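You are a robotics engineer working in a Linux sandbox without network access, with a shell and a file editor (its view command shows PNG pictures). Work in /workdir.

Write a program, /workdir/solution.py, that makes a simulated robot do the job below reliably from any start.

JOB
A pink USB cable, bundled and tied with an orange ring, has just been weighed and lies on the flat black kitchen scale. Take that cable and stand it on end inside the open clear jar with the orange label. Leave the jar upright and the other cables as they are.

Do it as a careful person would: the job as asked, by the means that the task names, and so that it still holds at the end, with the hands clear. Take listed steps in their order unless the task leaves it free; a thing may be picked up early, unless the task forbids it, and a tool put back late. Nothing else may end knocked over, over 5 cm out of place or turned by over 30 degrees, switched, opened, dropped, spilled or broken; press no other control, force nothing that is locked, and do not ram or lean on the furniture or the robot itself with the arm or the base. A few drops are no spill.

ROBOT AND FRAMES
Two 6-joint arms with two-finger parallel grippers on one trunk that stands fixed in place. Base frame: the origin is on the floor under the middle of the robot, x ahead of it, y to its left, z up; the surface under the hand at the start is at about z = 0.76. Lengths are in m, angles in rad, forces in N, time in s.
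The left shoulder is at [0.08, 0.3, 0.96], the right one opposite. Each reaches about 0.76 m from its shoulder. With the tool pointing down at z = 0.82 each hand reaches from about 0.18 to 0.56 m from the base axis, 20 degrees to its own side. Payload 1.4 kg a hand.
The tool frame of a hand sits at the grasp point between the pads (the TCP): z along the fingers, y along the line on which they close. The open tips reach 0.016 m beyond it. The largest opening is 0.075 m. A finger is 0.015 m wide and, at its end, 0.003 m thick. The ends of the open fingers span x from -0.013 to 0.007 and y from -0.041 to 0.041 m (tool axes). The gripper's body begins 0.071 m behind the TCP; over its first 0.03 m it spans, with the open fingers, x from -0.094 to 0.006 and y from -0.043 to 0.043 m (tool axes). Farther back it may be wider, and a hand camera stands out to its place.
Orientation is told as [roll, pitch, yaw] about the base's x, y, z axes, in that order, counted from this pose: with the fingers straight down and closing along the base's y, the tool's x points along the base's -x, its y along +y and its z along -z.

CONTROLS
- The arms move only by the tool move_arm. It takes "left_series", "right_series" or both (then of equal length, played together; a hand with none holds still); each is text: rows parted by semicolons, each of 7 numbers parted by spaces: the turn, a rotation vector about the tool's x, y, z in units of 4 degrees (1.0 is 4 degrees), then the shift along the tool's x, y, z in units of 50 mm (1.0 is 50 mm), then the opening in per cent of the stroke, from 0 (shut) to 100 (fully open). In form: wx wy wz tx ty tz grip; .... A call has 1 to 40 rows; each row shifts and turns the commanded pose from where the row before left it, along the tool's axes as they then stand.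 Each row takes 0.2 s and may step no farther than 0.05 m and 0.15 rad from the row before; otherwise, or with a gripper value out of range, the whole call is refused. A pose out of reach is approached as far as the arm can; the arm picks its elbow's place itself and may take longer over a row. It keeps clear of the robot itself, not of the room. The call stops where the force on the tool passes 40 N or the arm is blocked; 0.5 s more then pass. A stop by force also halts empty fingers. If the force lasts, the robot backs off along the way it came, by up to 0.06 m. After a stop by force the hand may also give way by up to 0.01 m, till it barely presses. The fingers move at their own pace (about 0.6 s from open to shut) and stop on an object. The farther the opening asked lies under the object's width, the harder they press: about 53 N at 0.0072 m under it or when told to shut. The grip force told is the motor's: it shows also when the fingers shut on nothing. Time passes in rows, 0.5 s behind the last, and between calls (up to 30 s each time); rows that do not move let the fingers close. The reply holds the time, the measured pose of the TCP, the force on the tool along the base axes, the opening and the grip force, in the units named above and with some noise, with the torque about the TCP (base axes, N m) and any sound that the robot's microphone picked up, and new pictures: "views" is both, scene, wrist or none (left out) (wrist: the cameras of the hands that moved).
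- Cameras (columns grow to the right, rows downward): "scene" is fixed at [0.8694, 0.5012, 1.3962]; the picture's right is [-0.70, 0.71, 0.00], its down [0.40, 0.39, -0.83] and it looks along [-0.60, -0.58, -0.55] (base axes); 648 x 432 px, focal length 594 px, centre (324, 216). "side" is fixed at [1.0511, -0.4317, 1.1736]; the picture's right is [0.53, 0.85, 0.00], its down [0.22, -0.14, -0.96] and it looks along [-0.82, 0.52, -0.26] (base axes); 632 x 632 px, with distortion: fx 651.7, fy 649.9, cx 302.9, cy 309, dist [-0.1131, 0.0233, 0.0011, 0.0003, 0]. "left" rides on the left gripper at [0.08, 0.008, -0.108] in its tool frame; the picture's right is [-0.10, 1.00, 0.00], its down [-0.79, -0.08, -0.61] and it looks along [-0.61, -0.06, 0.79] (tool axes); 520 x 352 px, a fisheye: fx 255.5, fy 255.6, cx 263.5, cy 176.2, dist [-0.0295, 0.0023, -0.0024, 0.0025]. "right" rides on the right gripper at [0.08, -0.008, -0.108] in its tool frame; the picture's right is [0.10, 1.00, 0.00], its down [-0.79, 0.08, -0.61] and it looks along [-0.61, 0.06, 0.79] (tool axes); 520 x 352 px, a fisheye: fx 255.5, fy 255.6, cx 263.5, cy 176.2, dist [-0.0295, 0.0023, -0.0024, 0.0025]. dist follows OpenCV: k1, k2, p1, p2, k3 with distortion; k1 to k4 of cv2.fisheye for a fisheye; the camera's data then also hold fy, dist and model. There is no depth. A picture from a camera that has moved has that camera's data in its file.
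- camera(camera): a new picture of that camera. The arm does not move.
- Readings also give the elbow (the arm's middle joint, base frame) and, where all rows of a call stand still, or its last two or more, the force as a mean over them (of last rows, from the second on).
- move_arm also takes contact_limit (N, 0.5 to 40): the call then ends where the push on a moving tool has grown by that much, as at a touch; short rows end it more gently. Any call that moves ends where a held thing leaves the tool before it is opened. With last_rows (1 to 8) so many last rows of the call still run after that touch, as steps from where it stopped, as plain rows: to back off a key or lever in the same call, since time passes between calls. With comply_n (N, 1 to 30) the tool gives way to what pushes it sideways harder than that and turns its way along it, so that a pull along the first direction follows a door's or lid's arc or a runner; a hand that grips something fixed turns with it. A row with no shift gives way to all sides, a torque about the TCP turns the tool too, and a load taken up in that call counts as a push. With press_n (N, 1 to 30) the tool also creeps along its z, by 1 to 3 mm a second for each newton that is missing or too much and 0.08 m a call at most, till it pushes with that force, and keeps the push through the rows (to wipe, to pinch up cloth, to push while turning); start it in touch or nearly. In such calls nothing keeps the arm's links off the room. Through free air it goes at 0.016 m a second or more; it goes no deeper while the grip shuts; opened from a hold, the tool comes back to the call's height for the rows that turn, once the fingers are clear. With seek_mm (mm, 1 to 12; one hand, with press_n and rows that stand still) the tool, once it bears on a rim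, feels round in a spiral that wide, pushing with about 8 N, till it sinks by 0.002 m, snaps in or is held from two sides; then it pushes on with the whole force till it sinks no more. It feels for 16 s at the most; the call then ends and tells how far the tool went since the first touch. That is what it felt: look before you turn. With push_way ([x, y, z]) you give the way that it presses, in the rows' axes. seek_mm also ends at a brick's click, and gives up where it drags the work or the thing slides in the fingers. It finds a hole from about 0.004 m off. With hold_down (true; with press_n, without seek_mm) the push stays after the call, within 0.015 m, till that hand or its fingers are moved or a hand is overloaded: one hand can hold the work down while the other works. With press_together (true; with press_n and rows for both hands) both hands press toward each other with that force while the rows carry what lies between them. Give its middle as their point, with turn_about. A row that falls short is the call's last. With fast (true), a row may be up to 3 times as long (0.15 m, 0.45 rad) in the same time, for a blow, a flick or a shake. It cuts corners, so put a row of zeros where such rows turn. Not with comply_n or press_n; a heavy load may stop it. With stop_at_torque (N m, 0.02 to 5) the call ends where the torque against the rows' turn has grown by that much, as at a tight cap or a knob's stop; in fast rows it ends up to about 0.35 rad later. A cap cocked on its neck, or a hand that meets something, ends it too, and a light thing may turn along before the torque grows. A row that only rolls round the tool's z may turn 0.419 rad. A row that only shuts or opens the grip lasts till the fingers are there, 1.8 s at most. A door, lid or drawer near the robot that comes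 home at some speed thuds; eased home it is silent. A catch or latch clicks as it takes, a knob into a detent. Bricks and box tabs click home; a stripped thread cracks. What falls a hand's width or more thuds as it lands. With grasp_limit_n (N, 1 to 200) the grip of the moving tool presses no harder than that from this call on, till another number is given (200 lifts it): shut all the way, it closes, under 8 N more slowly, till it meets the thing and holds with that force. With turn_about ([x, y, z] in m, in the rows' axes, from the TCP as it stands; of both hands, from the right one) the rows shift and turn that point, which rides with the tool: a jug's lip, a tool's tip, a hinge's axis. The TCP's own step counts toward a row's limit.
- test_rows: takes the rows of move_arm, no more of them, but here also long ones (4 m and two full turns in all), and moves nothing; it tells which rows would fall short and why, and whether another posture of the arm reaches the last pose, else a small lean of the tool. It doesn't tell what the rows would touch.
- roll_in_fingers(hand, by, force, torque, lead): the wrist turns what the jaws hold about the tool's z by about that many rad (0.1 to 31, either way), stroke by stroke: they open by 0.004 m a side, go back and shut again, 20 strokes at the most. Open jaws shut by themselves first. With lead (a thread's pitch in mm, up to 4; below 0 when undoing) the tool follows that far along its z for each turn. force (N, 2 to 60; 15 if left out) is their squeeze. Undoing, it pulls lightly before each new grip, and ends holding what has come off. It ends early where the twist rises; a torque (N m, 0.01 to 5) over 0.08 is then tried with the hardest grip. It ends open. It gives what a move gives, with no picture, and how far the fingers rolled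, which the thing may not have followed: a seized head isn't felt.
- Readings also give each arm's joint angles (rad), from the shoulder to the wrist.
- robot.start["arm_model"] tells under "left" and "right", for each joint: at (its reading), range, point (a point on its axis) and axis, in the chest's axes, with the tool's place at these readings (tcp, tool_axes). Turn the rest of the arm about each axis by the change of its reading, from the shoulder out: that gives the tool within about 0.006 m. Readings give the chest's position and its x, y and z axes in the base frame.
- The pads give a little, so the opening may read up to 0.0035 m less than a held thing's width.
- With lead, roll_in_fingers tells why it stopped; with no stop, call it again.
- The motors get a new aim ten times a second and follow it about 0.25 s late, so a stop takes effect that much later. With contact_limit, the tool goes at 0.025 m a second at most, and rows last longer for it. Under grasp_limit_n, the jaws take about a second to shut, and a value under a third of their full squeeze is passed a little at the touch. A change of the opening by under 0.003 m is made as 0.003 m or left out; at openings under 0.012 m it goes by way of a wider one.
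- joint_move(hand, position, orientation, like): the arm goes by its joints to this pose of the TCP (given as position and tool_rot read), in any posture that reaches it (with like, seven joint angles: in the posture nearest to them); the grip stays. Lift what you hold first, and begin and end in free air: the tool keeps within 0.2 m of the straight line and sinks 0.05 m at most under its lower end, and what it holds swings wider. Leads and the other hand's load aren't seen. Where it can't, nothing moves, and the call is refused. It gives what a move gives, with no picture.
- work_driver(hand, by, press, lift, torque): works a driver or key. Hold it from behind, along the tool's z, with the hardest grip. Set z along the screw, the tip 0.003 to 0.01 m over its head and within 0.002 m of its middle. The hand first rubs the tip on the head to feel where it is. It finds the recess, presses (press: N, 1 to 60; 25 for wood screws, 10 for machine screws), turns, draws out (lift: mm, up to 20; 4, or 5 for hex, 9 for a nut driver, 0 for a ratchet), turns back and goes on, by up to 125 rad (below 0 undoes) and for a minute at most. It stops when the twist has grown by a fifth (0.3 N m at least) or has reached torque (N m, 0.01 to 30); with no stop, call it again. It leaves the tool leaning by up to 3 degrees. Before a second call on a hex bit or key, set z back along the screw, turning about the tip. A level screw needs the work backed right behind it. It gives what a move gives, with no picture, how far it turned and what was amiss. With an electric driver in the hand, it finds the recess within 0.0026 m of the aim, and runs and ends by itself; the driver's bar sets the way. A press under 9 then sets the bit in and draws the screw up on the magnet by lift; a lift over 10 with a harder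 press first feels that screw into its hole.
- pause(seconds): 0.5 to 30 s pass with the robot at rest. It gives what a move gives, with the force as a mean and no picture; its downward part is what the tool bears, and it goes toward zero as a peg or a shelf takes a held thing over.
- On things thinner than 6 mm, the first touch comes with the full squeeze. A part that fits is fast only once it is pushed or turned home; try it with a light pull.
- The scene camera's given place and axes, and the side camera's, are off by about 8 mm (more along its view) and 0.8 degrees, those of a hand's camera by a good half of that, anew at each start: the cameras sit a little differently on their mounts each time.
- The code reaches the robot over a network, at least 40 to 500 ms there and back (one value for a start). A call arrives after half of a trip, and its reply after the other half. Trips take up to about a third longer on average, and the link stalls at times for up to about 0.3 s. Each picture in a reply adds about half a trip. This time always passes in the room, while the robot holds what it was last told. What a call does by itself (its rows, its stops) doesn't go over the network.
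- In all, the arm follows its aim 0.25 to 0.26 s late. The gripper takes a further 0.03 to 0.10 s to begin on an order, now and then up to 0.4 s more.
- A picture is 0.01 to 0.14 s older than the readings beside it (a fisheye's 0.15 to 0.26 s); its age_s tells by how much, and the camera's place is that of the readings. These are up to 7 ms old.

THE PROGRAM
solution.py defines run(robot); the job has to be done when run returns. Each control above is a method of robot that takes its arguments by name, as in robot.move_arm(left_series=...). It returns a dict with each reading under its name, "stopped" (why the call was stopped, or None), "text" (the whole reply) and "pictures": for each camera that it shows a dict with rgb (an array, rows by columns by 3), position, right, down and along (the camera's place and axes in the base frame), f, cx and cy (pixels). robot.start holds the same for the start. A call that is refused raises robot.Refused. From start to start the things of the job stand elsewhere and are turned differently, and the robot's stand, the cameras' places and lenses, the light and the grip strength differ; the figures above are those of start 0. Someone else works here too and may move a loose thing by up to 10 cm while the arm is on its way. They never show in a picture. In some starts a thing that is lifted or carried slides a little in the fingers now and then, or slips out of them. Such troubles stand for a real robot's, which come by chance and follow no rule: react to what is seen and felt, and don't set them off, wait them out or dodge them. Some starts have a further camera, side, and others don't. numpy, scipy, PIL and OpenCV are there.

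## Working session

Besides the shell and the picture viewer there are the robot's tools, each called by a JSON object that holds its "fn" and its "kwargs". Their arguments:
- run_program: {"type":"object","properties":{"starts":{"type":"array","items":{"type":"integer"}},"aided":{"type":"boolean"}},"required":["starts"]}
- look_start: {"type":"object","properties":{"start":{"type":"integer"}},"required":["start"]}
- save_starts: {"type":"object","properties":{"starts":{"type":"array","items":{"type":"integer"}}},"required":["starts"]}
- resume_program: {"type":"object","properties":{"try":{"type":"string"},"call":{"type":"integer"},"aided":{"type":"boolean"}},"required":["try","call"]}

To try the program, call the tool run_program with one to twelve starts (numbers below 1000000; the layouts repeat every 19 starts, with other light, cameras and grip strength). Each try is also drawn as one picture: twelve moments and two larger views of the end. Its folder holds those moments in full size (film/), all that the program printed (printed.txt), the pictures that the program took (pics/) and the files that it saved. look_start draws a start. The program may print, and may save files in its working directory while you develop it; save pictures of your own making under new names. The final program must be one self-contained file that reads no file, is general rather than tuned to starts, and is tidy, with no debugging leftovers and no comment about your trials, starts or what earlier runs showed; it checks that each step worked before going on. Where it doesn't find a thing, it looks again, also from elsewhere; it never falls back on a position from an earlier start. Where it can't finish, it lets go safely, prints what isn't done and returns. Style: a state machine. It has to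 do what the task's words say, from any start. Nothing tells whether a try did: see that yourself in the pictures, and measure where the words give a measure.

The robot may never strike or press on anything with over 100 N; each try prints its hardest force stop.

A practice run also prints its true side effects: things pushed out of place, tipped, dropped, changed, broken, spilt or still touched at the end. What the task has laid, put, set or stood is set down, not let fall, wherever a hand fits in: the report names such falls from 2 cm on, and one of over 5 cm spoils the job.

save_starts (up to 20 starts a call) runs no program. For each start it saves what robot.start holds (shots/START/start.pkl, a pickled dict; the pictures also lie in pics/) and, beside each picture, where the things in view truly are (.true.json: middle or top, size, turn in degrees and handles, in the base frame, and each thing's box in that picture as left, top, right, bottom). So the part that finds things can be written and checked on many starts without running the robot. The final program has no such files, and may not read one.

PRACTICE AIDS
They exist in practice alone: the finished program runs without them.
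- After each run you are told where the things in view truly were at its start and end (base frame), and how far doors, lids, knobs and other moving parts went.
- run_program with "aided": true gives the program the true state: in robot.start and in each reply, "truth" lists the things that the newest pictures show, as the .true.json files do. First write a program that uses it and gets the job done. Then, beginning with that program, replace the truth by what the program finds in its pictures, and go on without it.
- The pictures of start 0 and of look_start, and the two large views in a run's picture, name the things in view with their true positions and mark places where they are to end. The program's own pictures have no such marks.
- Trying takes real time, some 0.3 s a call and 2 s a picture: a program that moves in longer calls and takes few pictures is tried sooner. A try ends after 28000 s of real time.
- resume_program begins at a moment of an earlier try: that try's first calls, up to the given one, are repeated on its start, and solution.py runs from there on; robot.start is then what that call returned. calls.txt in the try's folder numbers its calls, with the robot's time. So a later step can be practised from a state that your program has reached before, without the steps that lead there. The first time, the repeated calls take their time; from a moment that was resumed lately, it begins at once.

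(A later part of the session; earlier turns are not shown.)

View /workdir/v/scene0.png

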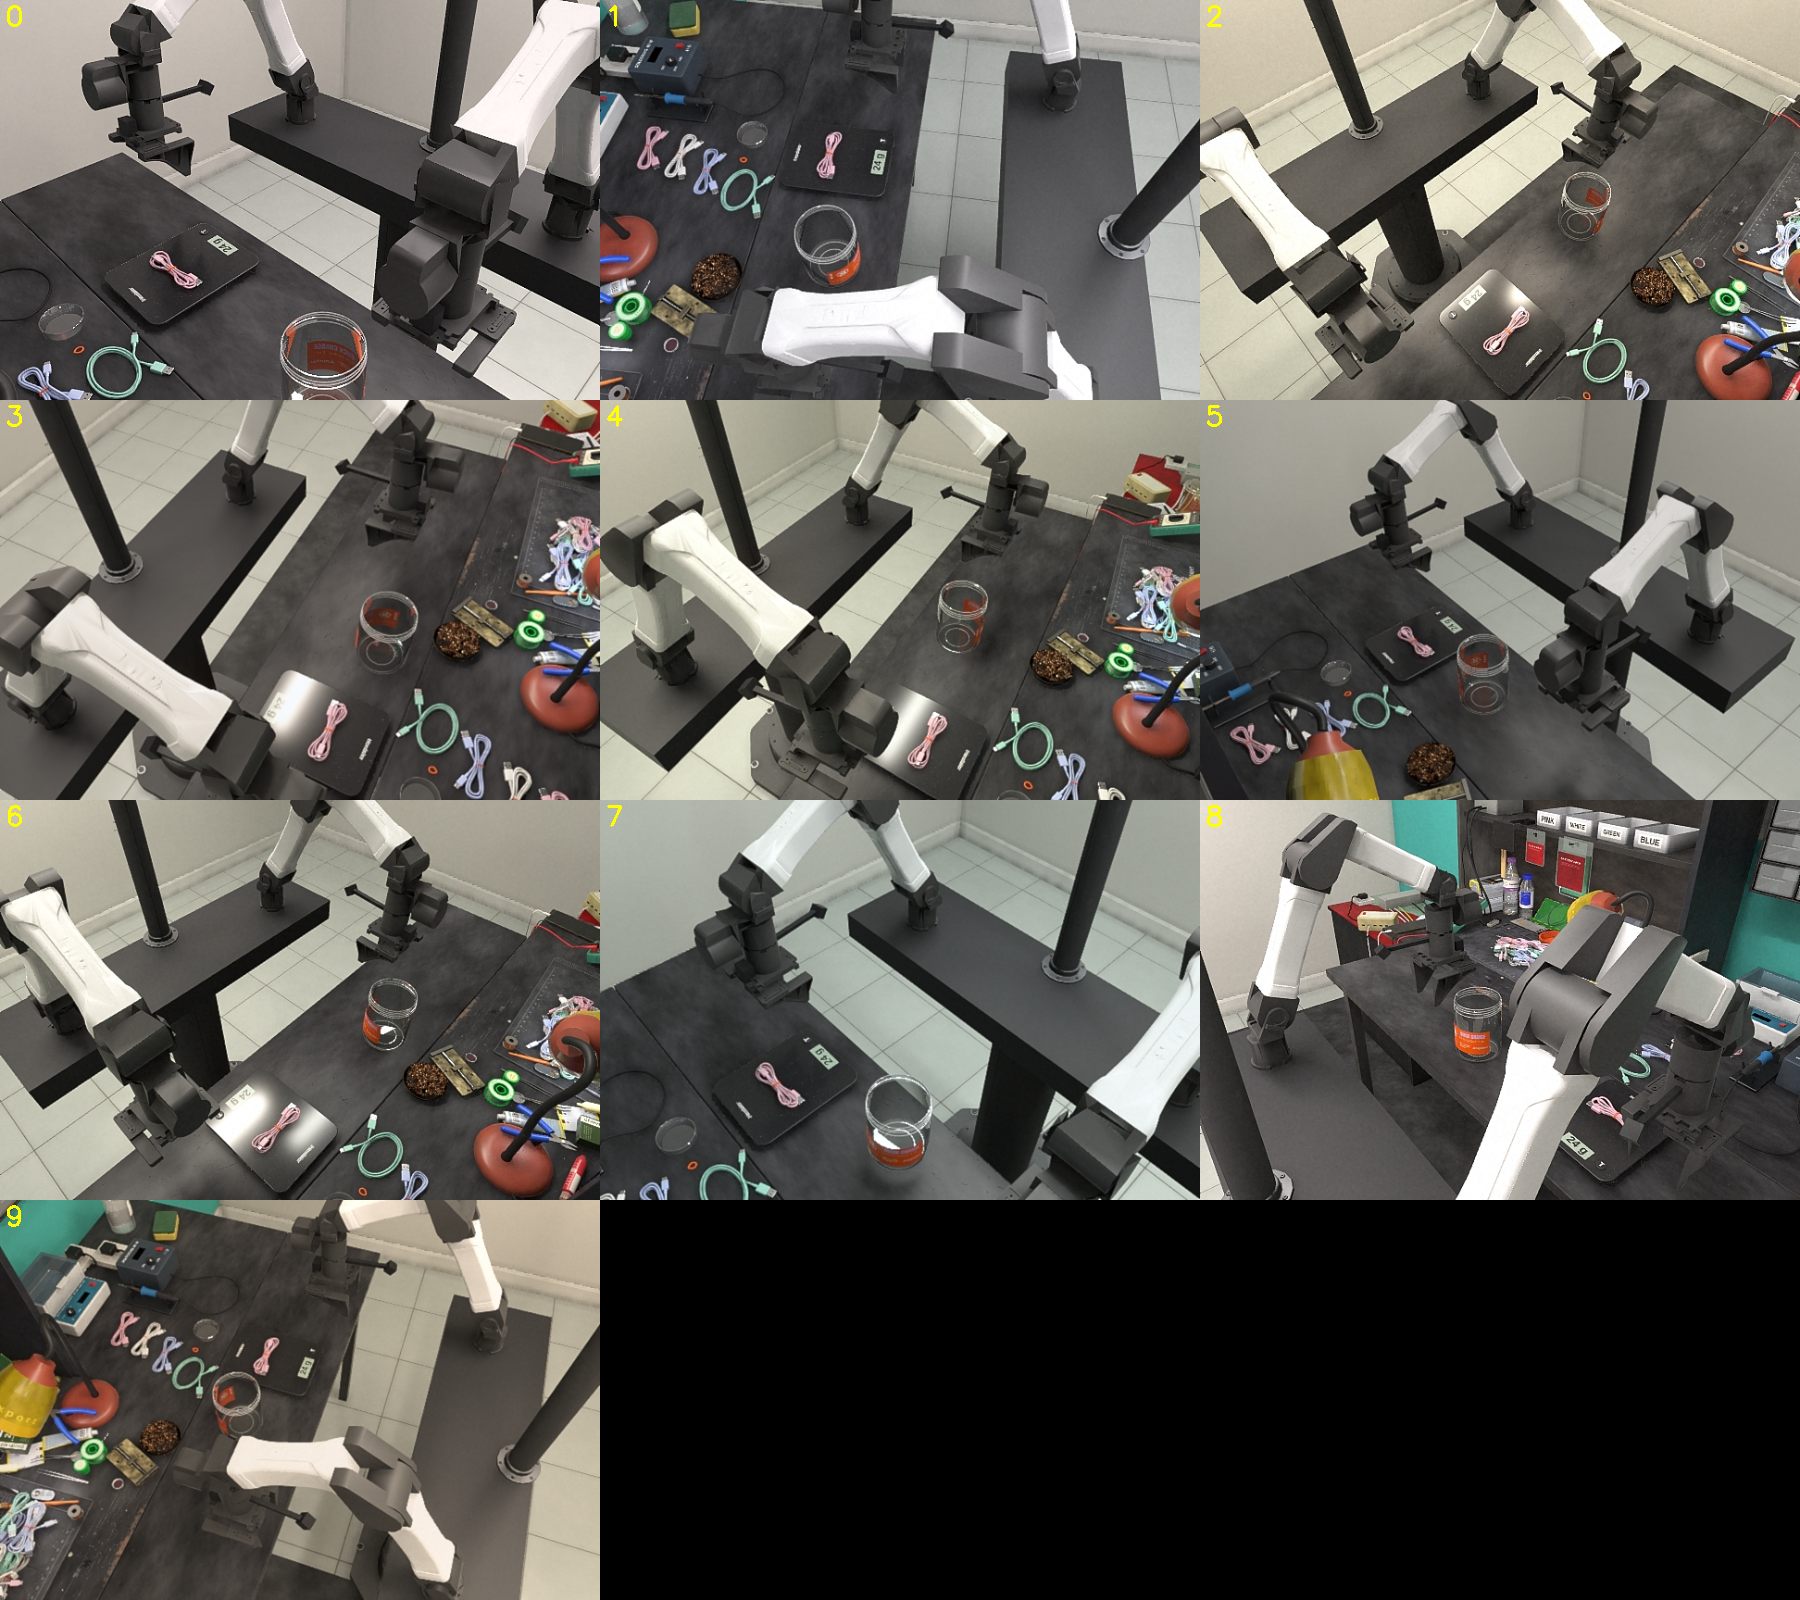

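View /workdir/v/scene1.png

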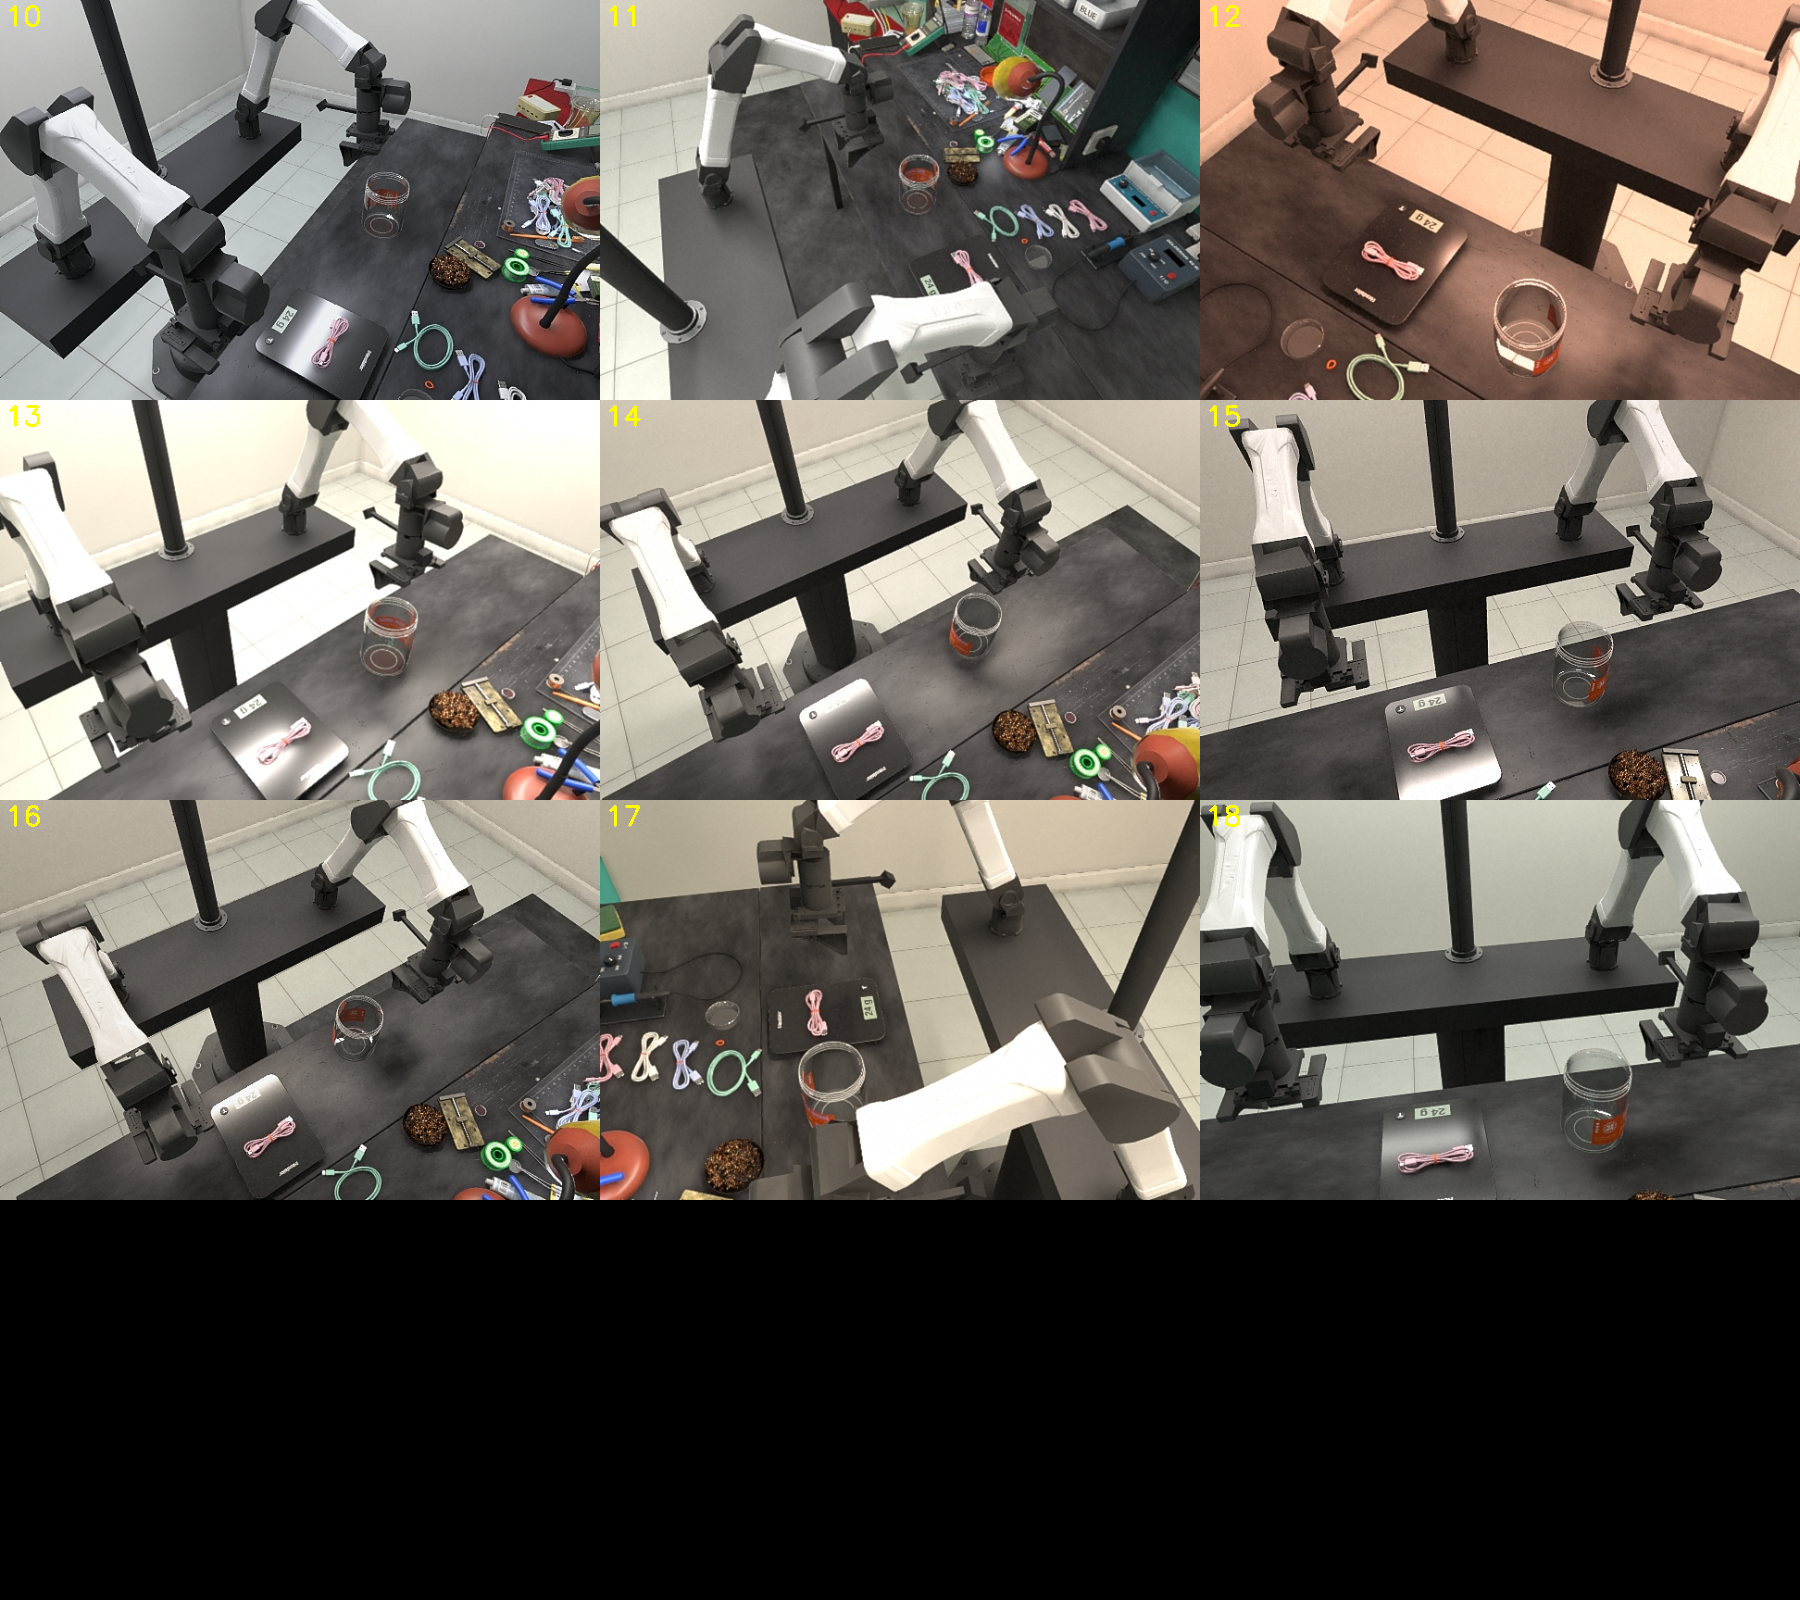

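View /workdir/v/side0.png

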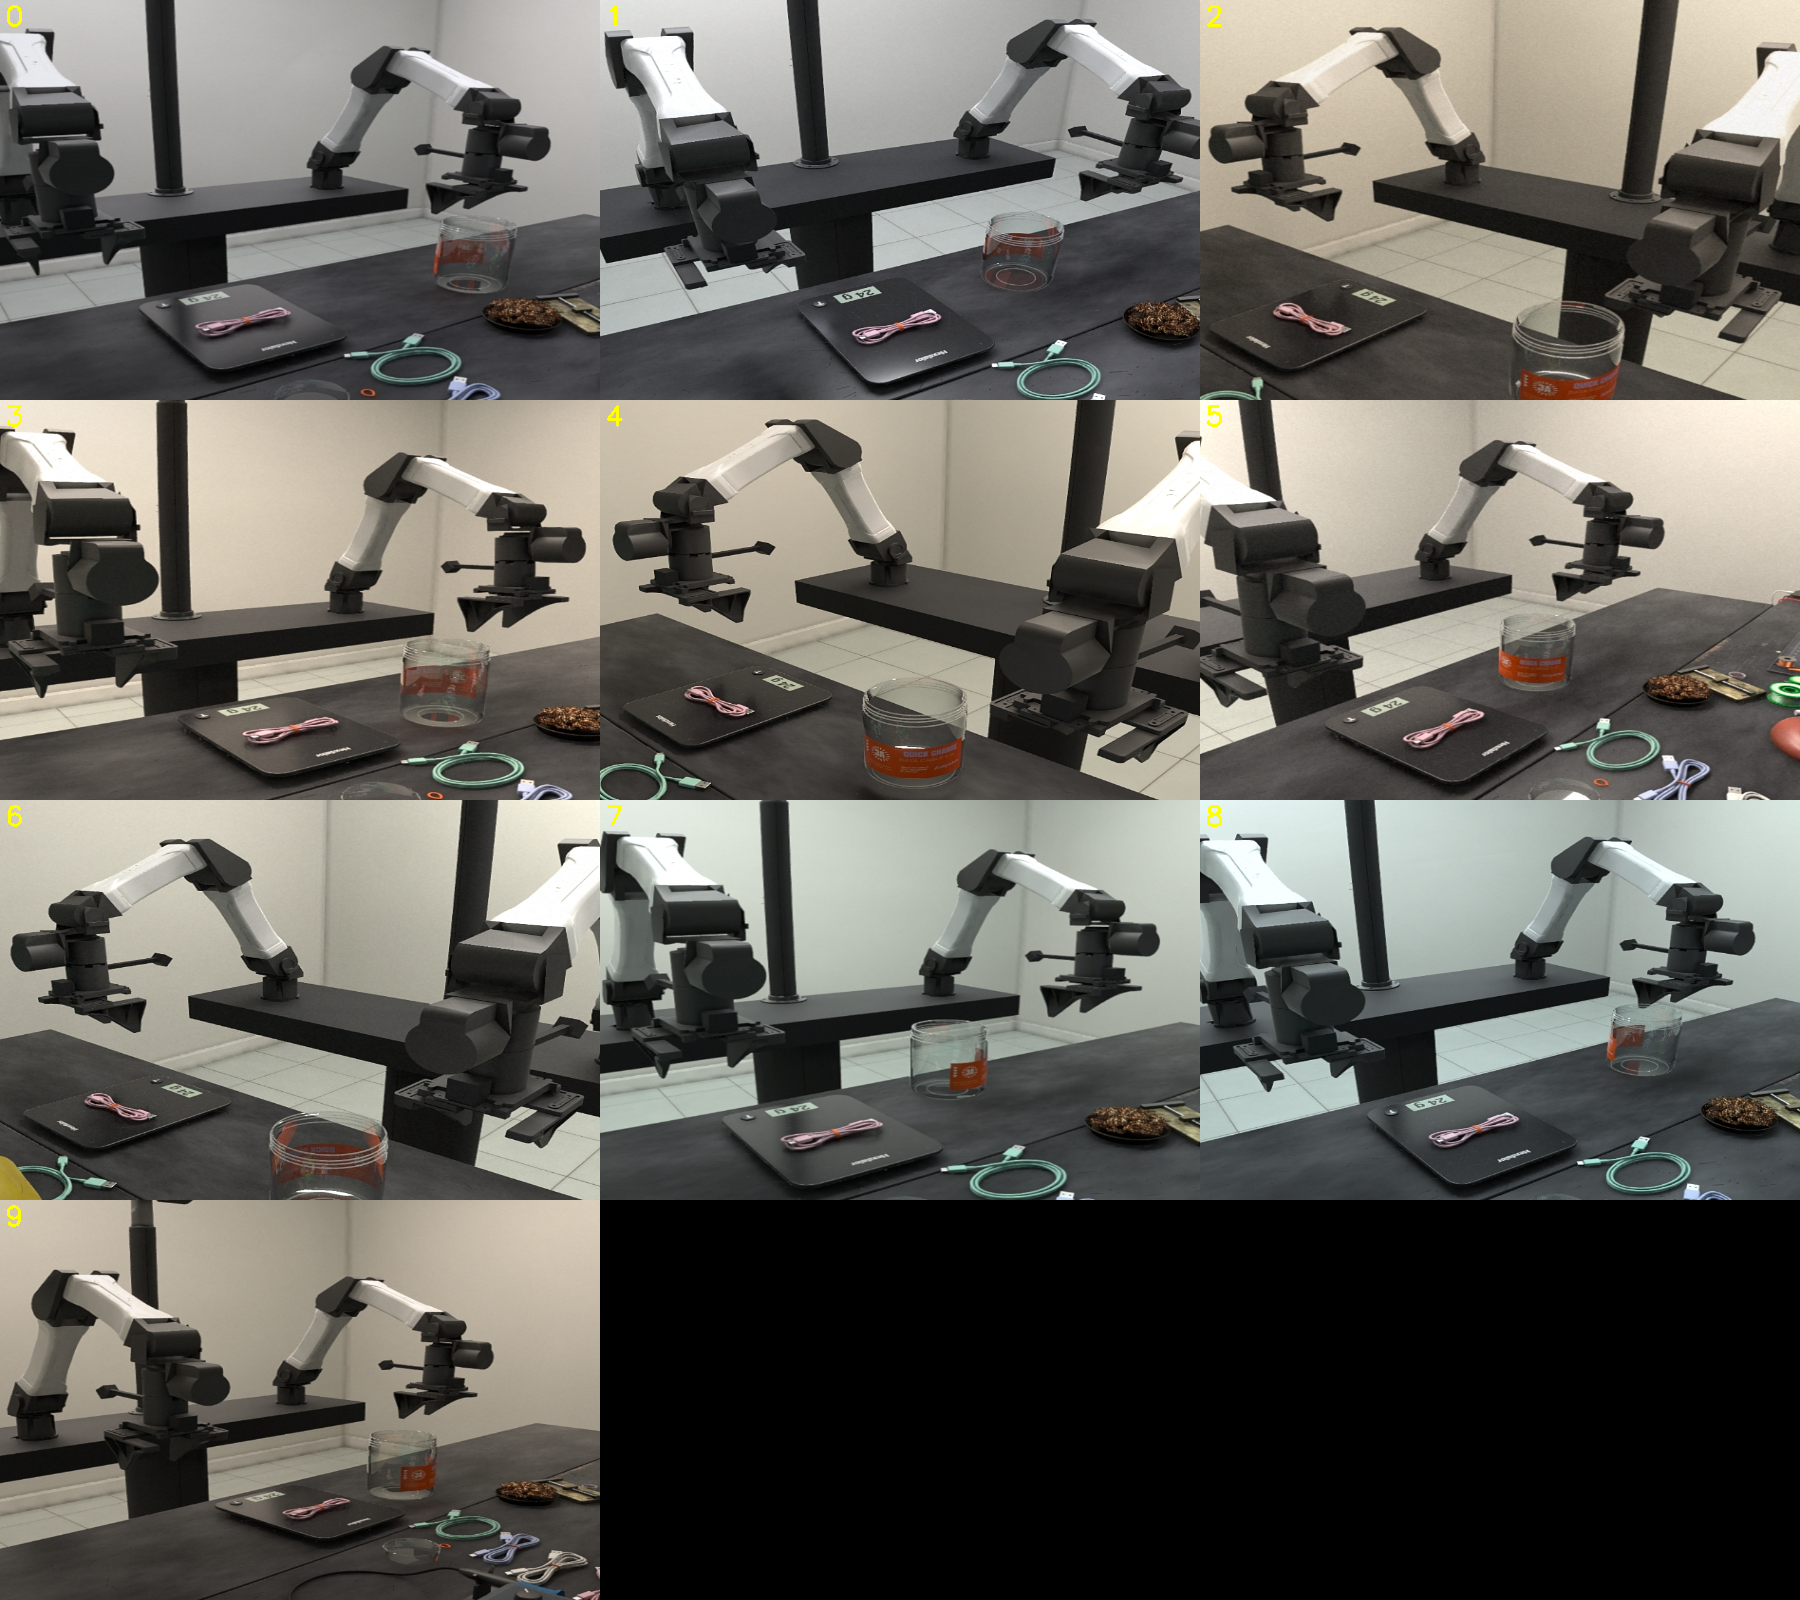

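View /workdir/v/right0.png

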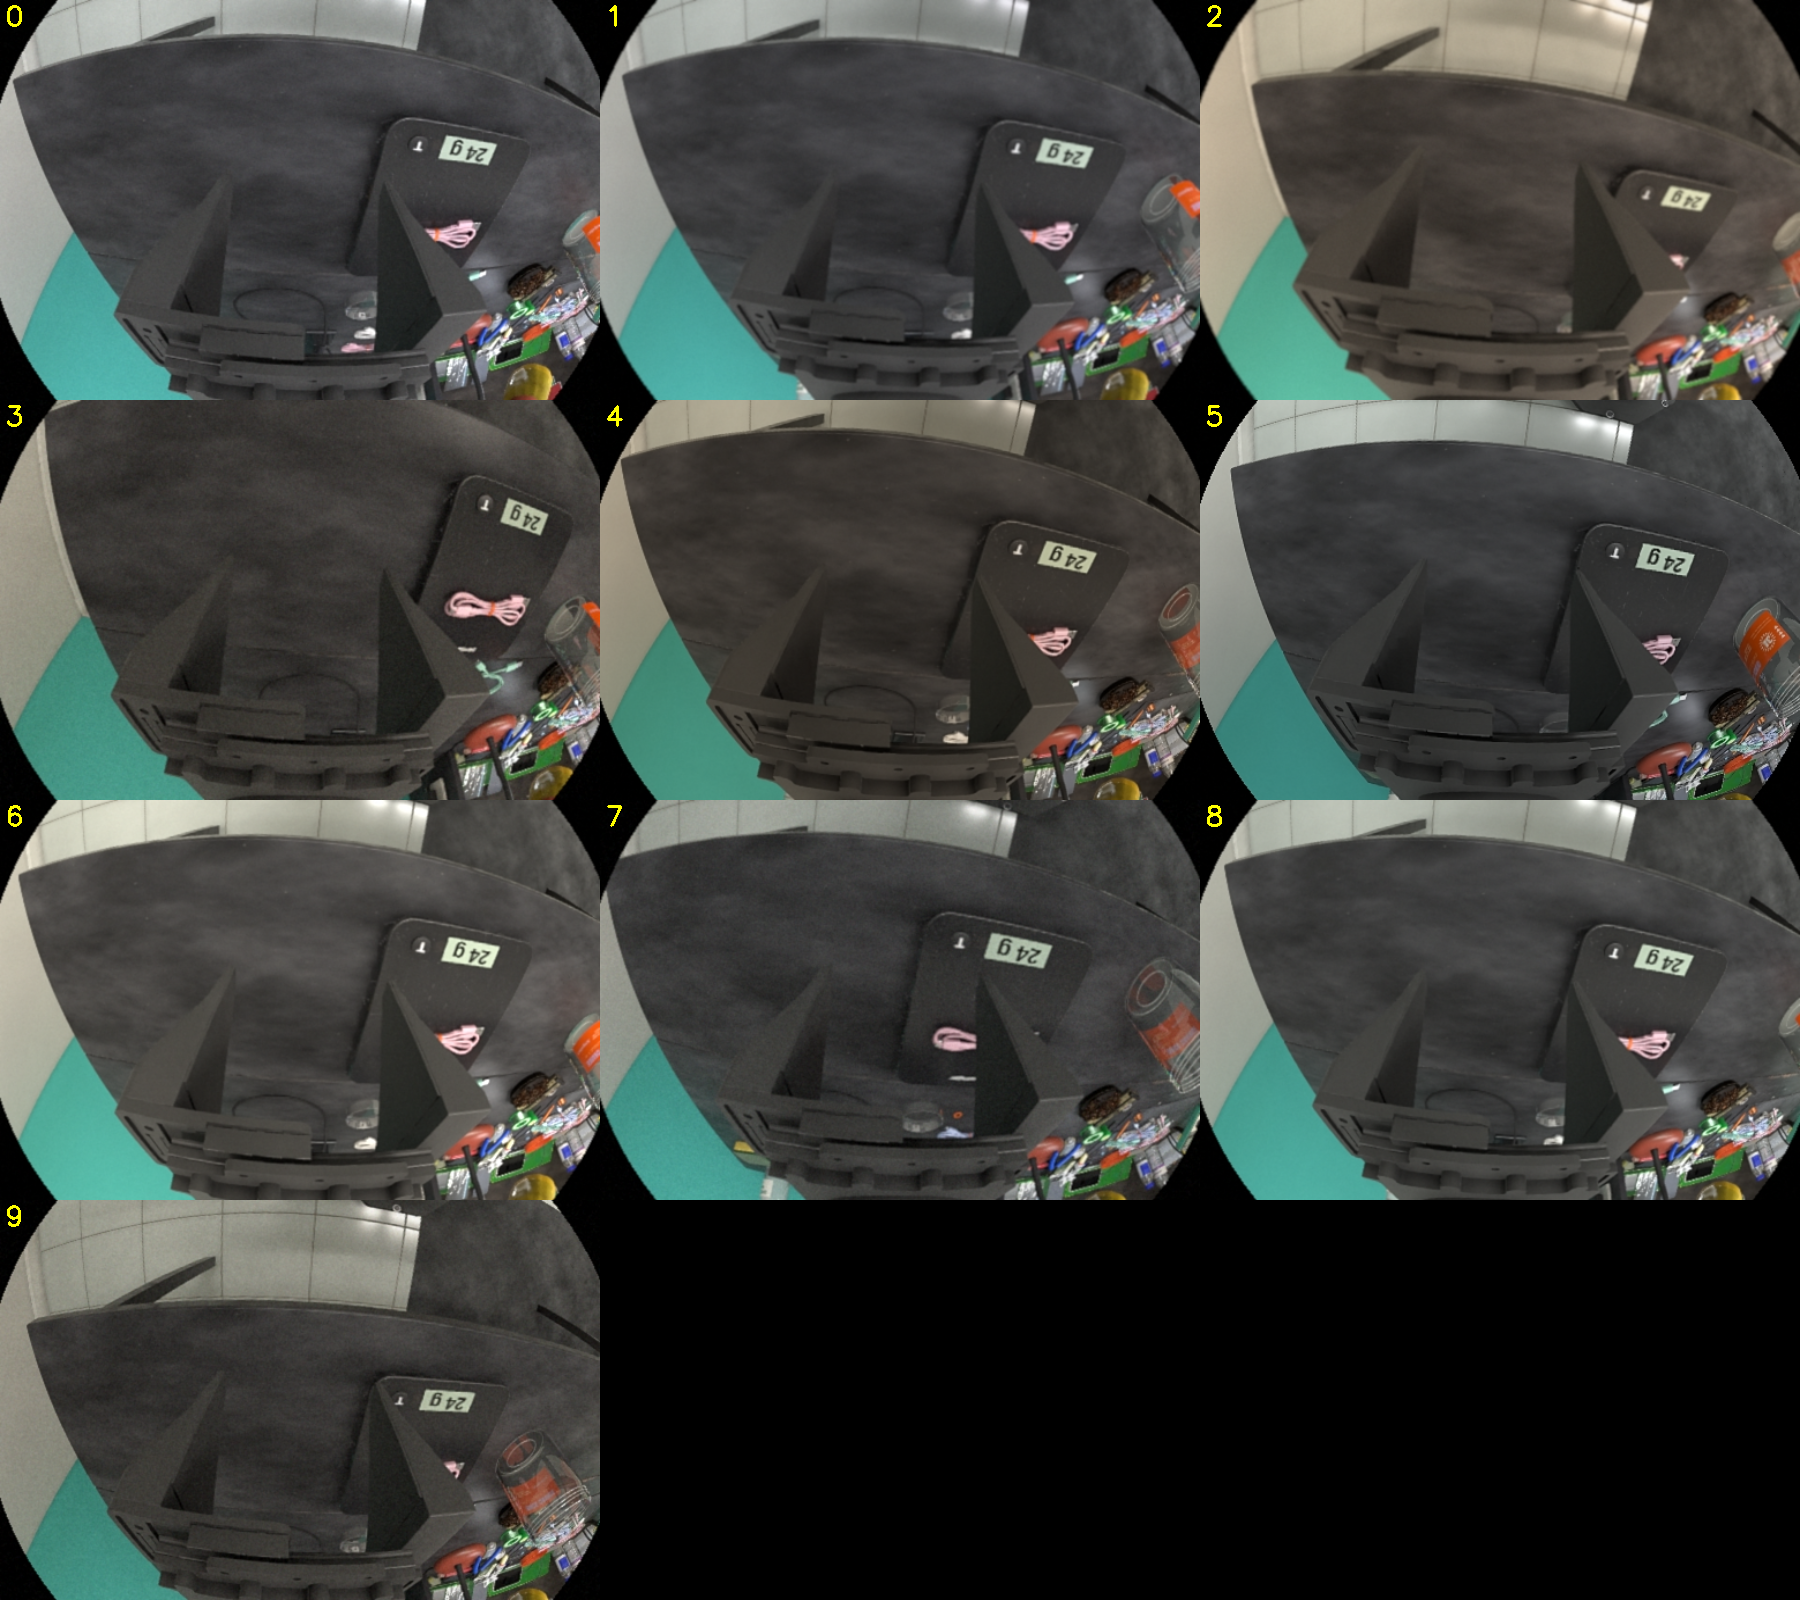

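```bash
cd /workdir; python3 -c "
import pickle,numpy as np,cv2
def crop(s,cam,x0,y0,w,h,k):
    d=pickle.load(open(f'shots/{s}/start.pkl','rb'))
    im=d['pictures'][cam]['rgb'][:,:,::-1]
    c=im[y0:y0+h,x0:x0+w]
    c=(255*(c/255.)**0.6).astype(np.uint8)
    return cv2.resize(c,(w*k,h*k),interpolation=cv2.INTER_CUBIC)
for s in range(19):
    d=pickle.load(open(f'shots/{s}/start.pkl','rb'))
    print(s,[(c,p['rgb'].shape[:2],p['f'],p.get('model')) for c,p in d['pictures'].items()], d['pictures']['side']['position'])
a=crop(0,'side',400,110,220,370,3); b=crop(17,'scene',150,0,220,370,3)
cv2.imwrite('v/a.png',np.hstack([a,b]))
"
```

```text
0 [('scene', (432, 648), 593.5, None), ('right', (352, 520), 255.5, 'fisheye'), ('left', (352, 520), 255.5, 'fisheye'), ('side', (632, 632), 651.7, 'radial')] [ 1.0511 -0.4317  1.1736]
1 [('scene', (432, 648), 529.1, None), ('right', (352, 520), 255.5, 'fisheye'), ('left', (352, 520), 255.5, 'fisheye'), ('side', (632, 632), 632.4, 'radial')] [ 0.9565 -0.4119  1.3214]
2 [('scene', (432, 648), 447.6, None), ('right', (352, 520), 255.5, 'fisheye'), ('left', (352, 520), 255.5, 'fisheye'), ('side', (632, 632), 710.5, 'radial')] [0.9479 0.4801 1.2859]
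3 [('scene', (432, 648), 535.5, None), ('right', (352, 520), 255.5, 'fisheye'), ('left', (352, 520), 255.5, 'fisheye'), ('side', (632, 632), 681.5, 'radial')] [ 0.9874 -0.4626  1.1162]
4 [('scene', (432, 648), 451.6, None), ('right', (352, 520), 255.5, 'fisheye'), ('left', (352, 520), 255.5, 'fisheye'), ('side', (632, 632), 751.4, 'radial')] [0.8807 0.5198 1.2882]
5 [('scene', (432, 648), 593.5, None), ('right', (352, 520), 255.5, 'fisheye'), ('left', (352, 520), 255.5, 'fisheye'), ('side', (632, 632), 615.3, 'radial')] [ 0.8972 -0.5455  1.213 ]
6 [('scene', (432, 648), 455.9, None), ('right', (352, 520), 255.5, 'fisheye'), ('left', (352, 520), 255.5, 'fisheye'), ('side', (632, 632), 743.1, 'radial')] [0.932  0.5196 1.2454]
7 [('scene', (432, 648), 593.5, None), ('right', (352, 520), 255.5, 'fisheye'), ('left', (352, 520), 255.5, 'fisheye'), ('side', (632, 632), 637.3, 'radial')] [ 1.0179 -0.4684  1.1378]
8 [('scene', (432, 648), 512.3, None), ('right', (352, 520), 255.5, 'fisheye'), ('left', (352, 520), 255.5, 'fisheye'), ('side', (632, 632), 621.0, 'radial')] [ 0.9692 -0.4516  1.2276]
9 [('scene', (432, 648), 593.5, None), ('right', (352, 520), 255.5, 'fisheye'), ('left', (352, 520), 255.5, 'fisheye'), ('side', (632, 632), 779.5, 'radial')] [ 1.2035 -0.831   1.1917]
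10 [('scene', (432, 648), 432.0, None), ('right', (352, 520), 255.5, 'fisheye'), ('left', (352, 520), 255.5, 'fisheye'), ('side', (632, 632), 779.5, 'radial')] [ 0.6872 -1.0815  1.1816]
11 [('scene', (432, 648), 408.2, None), ('right', (352, 520), 255.5, 'fisheye'), ('left', (352, 520), 255.5, 'fisheye'), ('side', (632, 632), 676.5, 'radial')] [ 1.1282 -0.3576  1.1479]
12 [('scene', (432, 648), 593.5, None), ('right', (352, 520), 255.5, 'fisheye'), ('left', (352, 520), 255.5, 'fisheye'), ('side', (632, 632), 779.5, 'radial')] [ 0.9491 -0.9779  1.1699]
13 [('scene', (432, 648), 475.3, None), ('right', (352, 520), 255.5, 'fisheye'), ('left', (352, 520), 255.5, 'fisheye'), ('side', (632, 632), 772.2, 'radial')] [0.897  0.5458 1.2027]
14 [('scene', (432, 648), 440.3, None), ('right', (352, 520), 255.5, 'fisheye'), ('left', (352, 520), 255.5, 'fisheye'), ('side', (632, 632), 673.4, 'radial')] [0.9874 0.4896 1.2209]
15 [('scene', (432, 648), 485.4, None), ('right', (352, 520), 255.5, 'fisheye'), ('left', (352, 520), 255.5, 'fisheye'), ('side', (632, 632), 779.5, 'radial')] [-0.1398  0.9581  1.3058]
16 [('scene', (432, 648), 447.5, None), ('right', (352, 520), 255.5, 'fisheye'), ('left', (352, 520), 255.5, 'fisheye'), ('side', (632, 632), 779.5, 'radial')] [-0.4636 -0.7497  1.2547]
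17 [('scene', (432, 648), 593.5, None), ('right', (352, 520), 255.5, 'fisheye'), ('left', (352, 520), 255.5, 'fisheye'), ('side', (632, 632), 779.5, 'radial')] [ 0.8689 -0.9377  1.4305]
18 [('scene', (432, 648), 533.4, None), ('right', (352, 520), 255.5, 'fisheye'), ('left', (352, 520), 255.5, 'fisheye'), ('side', (632, 632), 668.6, 'radial')] [ 0.6774 -0.676   1.1535]
```

View /workdir/v/a.png

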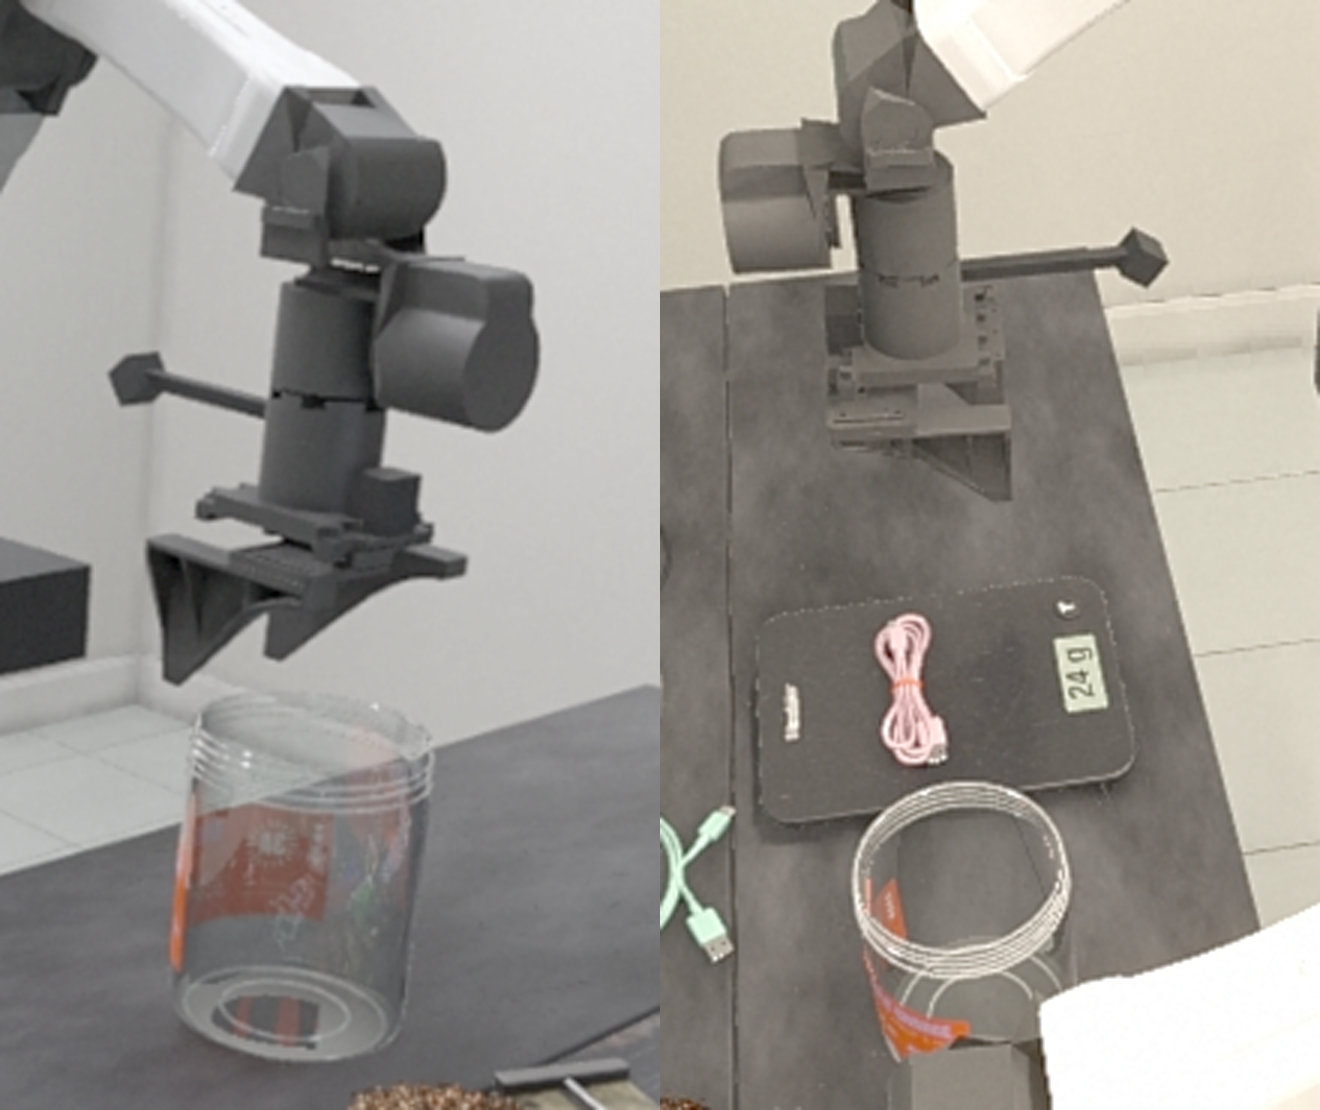

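```bash
mkdir -p /workdir/dev; cd /workdir/dev; cat > kin.py <<'EOF'
import numpy as np, pickle
from scipy.spatial.transform import Rotation as Rot
def rv(v): return Rot.from_rotvec(v).as_matrix()
def logr(R): return Rot.from_matrix(R).as_rotvec()
class Kin:
    def __init__(s,start,side):
        m=start['arm_model'][side]
        s.idx=[i for i,a in enumerate(m['axis']) if np.linalg.norm(a)>0.5]
        C=np.array(start['chest axes']).T; c=np.array(start['chest position'])
        s.q0=np.array(m['at'])[s.idx]; r=np.array(m['range'])[s.idx]; s.lo,s.hi=r[:,0],r[:,1]
        s.pt=np.array(m['point'])[s.idx]@C.T+c
        a=np.array(m['axis'])[s.idx]@C.T; s.ax=a/np.linalg.norm(a,axis=1)[:,None]
        s.p0=C@np.array(m['tcp'])+c; s.R0=Rot.from_matrix(C@np.array(m['tool_axes']).T).as_matrix()
    def fk(s,q):
        R=np.eye(3);t=np.zeros(3);P=[];A=[]
        for i in range(6):
            P.append(R@s.pt[i]+t);A.append(R@s.ax[i])
            x,y,z=s.ax[i];K=np.array([[0,-z,y],[z,0,-x],[-y,x,0]]);d=q[i]-s.q0[i]
            Ri=np.eye(3)+np.sin(d)*K+(1-np.cos(d))*K@K
            t=R@(s.pt[i]-Ri@s.pt[i])+t;R=R@Ri
        return R@s.p0+t,R@s.R0,np.array(P),np.array(A)
    def ik(s,p,R,q=None,n=60,margin=0.03):
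        q=s.q0.copy() if q is None else q.copy()
        for _ in range(n):
            pc,Rc,P,A=s.fk(q)
            e=np.r_[p-pc,0.2*logr(R@Rc.T)]
            if np.linalg.norm(e)<2e-4: break
            J=np.vstack([np.cross(A,pc-P).T,0.2*A.T])
            dq=J.T@np.linalg.solve(J@J.T+2e-4*np.eye(6),e)
            dq*=min(1,0.4/np.abs(dq).max())
            q=np.clip(q+dq,s.lo+margin,s.hi-margin)
        return q,np.linalg.norm(e)
def pitched(az,th):
    "tool pointing toward azimuth az, th from straight down; camera side is the underside when th>0"
    F=np.array([np.cos(az),np.sin(az),0]);Z=np.array([0,0,1.])
    z=np.sin(th)*F-np.cos(th)*Z;x=-np.cos(th)*F-np.sin(th)*Z
    return np.c_[x,np.cross(z,x),z]
EOF
cat > reach.py <<'EOF'
from kin import *
import json,glob
def truth(s):
    T={}
    for f in glob.glob(f'../shots/{s}/pics/*.true.json'):
        for t in json.load(open(f))['things']: T[t['name']]=t
    return T
if __name__=='__main__':
  st=pickle.load(open('../shots/0/start.pkl','rb'))
  K={a:Kin(st,a) for a in('left','right')}
  d=np.radians
  for s in range(19):
    T=truth(s);c=np.array(T['pink tied USB cable']['centre']);j=np.array(T['clear cable jar']['centre'])
    out=f'{s:2d} c={c[:2]} j={j[:2]} '
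    for a,sg in(('right',-1),('left',1)):
        k=K[a];b=k.pt[0]
        g=c+[0,sg*0.04,0.005]
        e1=k.ik(g,pitched(sg*np.pi/2,d(-33)))[1]
        az=np.arctan2(j[1]-b[1],j[0]-b[0])
        def minth(z):
            for th in range(0,91,5):
                if k.ik(np.array([j[0],j[1],z]),pitched(az,d(th)))[1]<1e-3: return th
        out+=f'| {a} grasp err {e1:.3f} D={np.hypot(*(j-b)[:2]):.3f} minth low {minth(0.87)} high {minth(1.015)} '
    print(out)
EOF
python3 reach.py
```

```text
 0 c=[ 0.517 -0.149] j=[0.534 0.206] | right grasp err 0.000 D=0.693 minth low 55 high 65 | left grasp err 0.035 D=0.483 minth low 5 high 25 
 1 c=[ 0.517 -0.149] j=[0.464 0.081] | right grasp err 0.000 D=0.555 minth low 20 high 35 | left grasp err 0.035 D=0.460 minth low 0 high 20 
 2 c=[ 0.567 -0.099] j=[0.501 0.216] | right grasp err 0.000 D=0.679 minth low 50 high 65 | left grasp err 0.009 D=0.449 minth low 0 high 15 
 3 c=[ 0.467 -0.099] j=[0.491 0.106] | right grasp err 0.000 D=0.592 minth low 30 high 45 | left grasp err 0.028 D=0.473 minth low 5 high 20 
 4 c=[ 0.517 -0.149] j=[0.455 0.125] | right grasp err 0.000 D=0.580 minth low 30 high 40 | left grasp err 0.035 D=0.432 minth low 0 high 15 
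 5 c=[ 0.517 -0.149] j=[0.485 0.07 ] | right grasp err 0.000 D=0.563 minth low 25 high 40 | left grasp err 0.035 D=0.483 minth low 5 high 25 
 6 c=[ 0.517 -0.149] j=[0.529 0.198] | right grasp err 0.000 D=0.684 minth low 50 high 65 | left grasp err 0.035 D=0.480 minth low 5 high 20 
 7 c=[ 0.517 -0.199] j=[0.429 0.026] | right grasp err 0.000 D=0.492 minth low 10 high 25 | left grasp err 0.052 D=0.460 minth low 0 high 20 
 8 c=[ 0.517 -0.149] j=[0.46  0.197] | right grasp err 0.000 D=0.638 minth low 40 high 55 | left grasp err 0.035 D=0.413 minth low 0 high 15 
 9 c=[ 0.567 -0.149] j=[0.562 0.04 ] | right grasp err 0.000 D=0.606 minth low 35 high 45 | left grasp err 0.038 D=0.565 minth low 25 high 40 
10 c=[ 0.567 -0.149] j=[0.527 0.22 ] | right grasp err 0.000 D=0.699 minth low 55 high 70 | left grasp err 0.038 D=0.474 minth low 5 high 20 
11 c=[ 0.567 -0.099] j=[0.554 0.16 ] | right grasp err 0.000 D=0.675 minth low 50 high 60 | left grasp err 0.009 D=0.513 minth low 15 high 30 
12 c=[ 0.517 -0.149] j=[0.526 0.123] | right grasp err 0.000 D=0.629 minth low 40 high 50 | left grasp err 0.035 D=0.498 minth low 10 high 25 
13 c=[ 0.517 -0.099] j=[0.487 0.202] | right grasp err 0.000 D=0.659 minth low 45 high 60 | left grasp err 0.017 D=0.438 minth low 0 high 15 
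14 c=[ 0.567 -0.149] j=[0.492 0.204] | right grasp err 0.000 D=0.664 minth low 45 high 60 | left grasp err 0.038 D=0.443 minth low 0 high 15 
15 c=[ 0.517 -0.149] j=[0.462 0.138] | right grasp err 0.000 D=0.595 minth low 30 high 45 | left grasp err 0.035 D=0.433 minth low 0 high 15 
16 c=[ 0.517 -0.149] j=[0.426 0.137] | right grasp err 0.000 D=0.570 minth low 25 high 40 | left grasp err 0.035 D=0.401 minth low 0 high 10 
17 c=[ 0.467 -0.199] j=[0.449 0.021] | right grasp err 0.000 D=0.504 minth low 10 high 25 | left grasp err 0.063 D=0.479 minth low 5 high 20 
18 c=[ 0.467 -0.099] j=[0.437 0.16 ] | right grasp err 0.000 D=0.595 minth low 30 high 45 | left grasp err 0.028 D=0.402 minth low 0 high 10 
```

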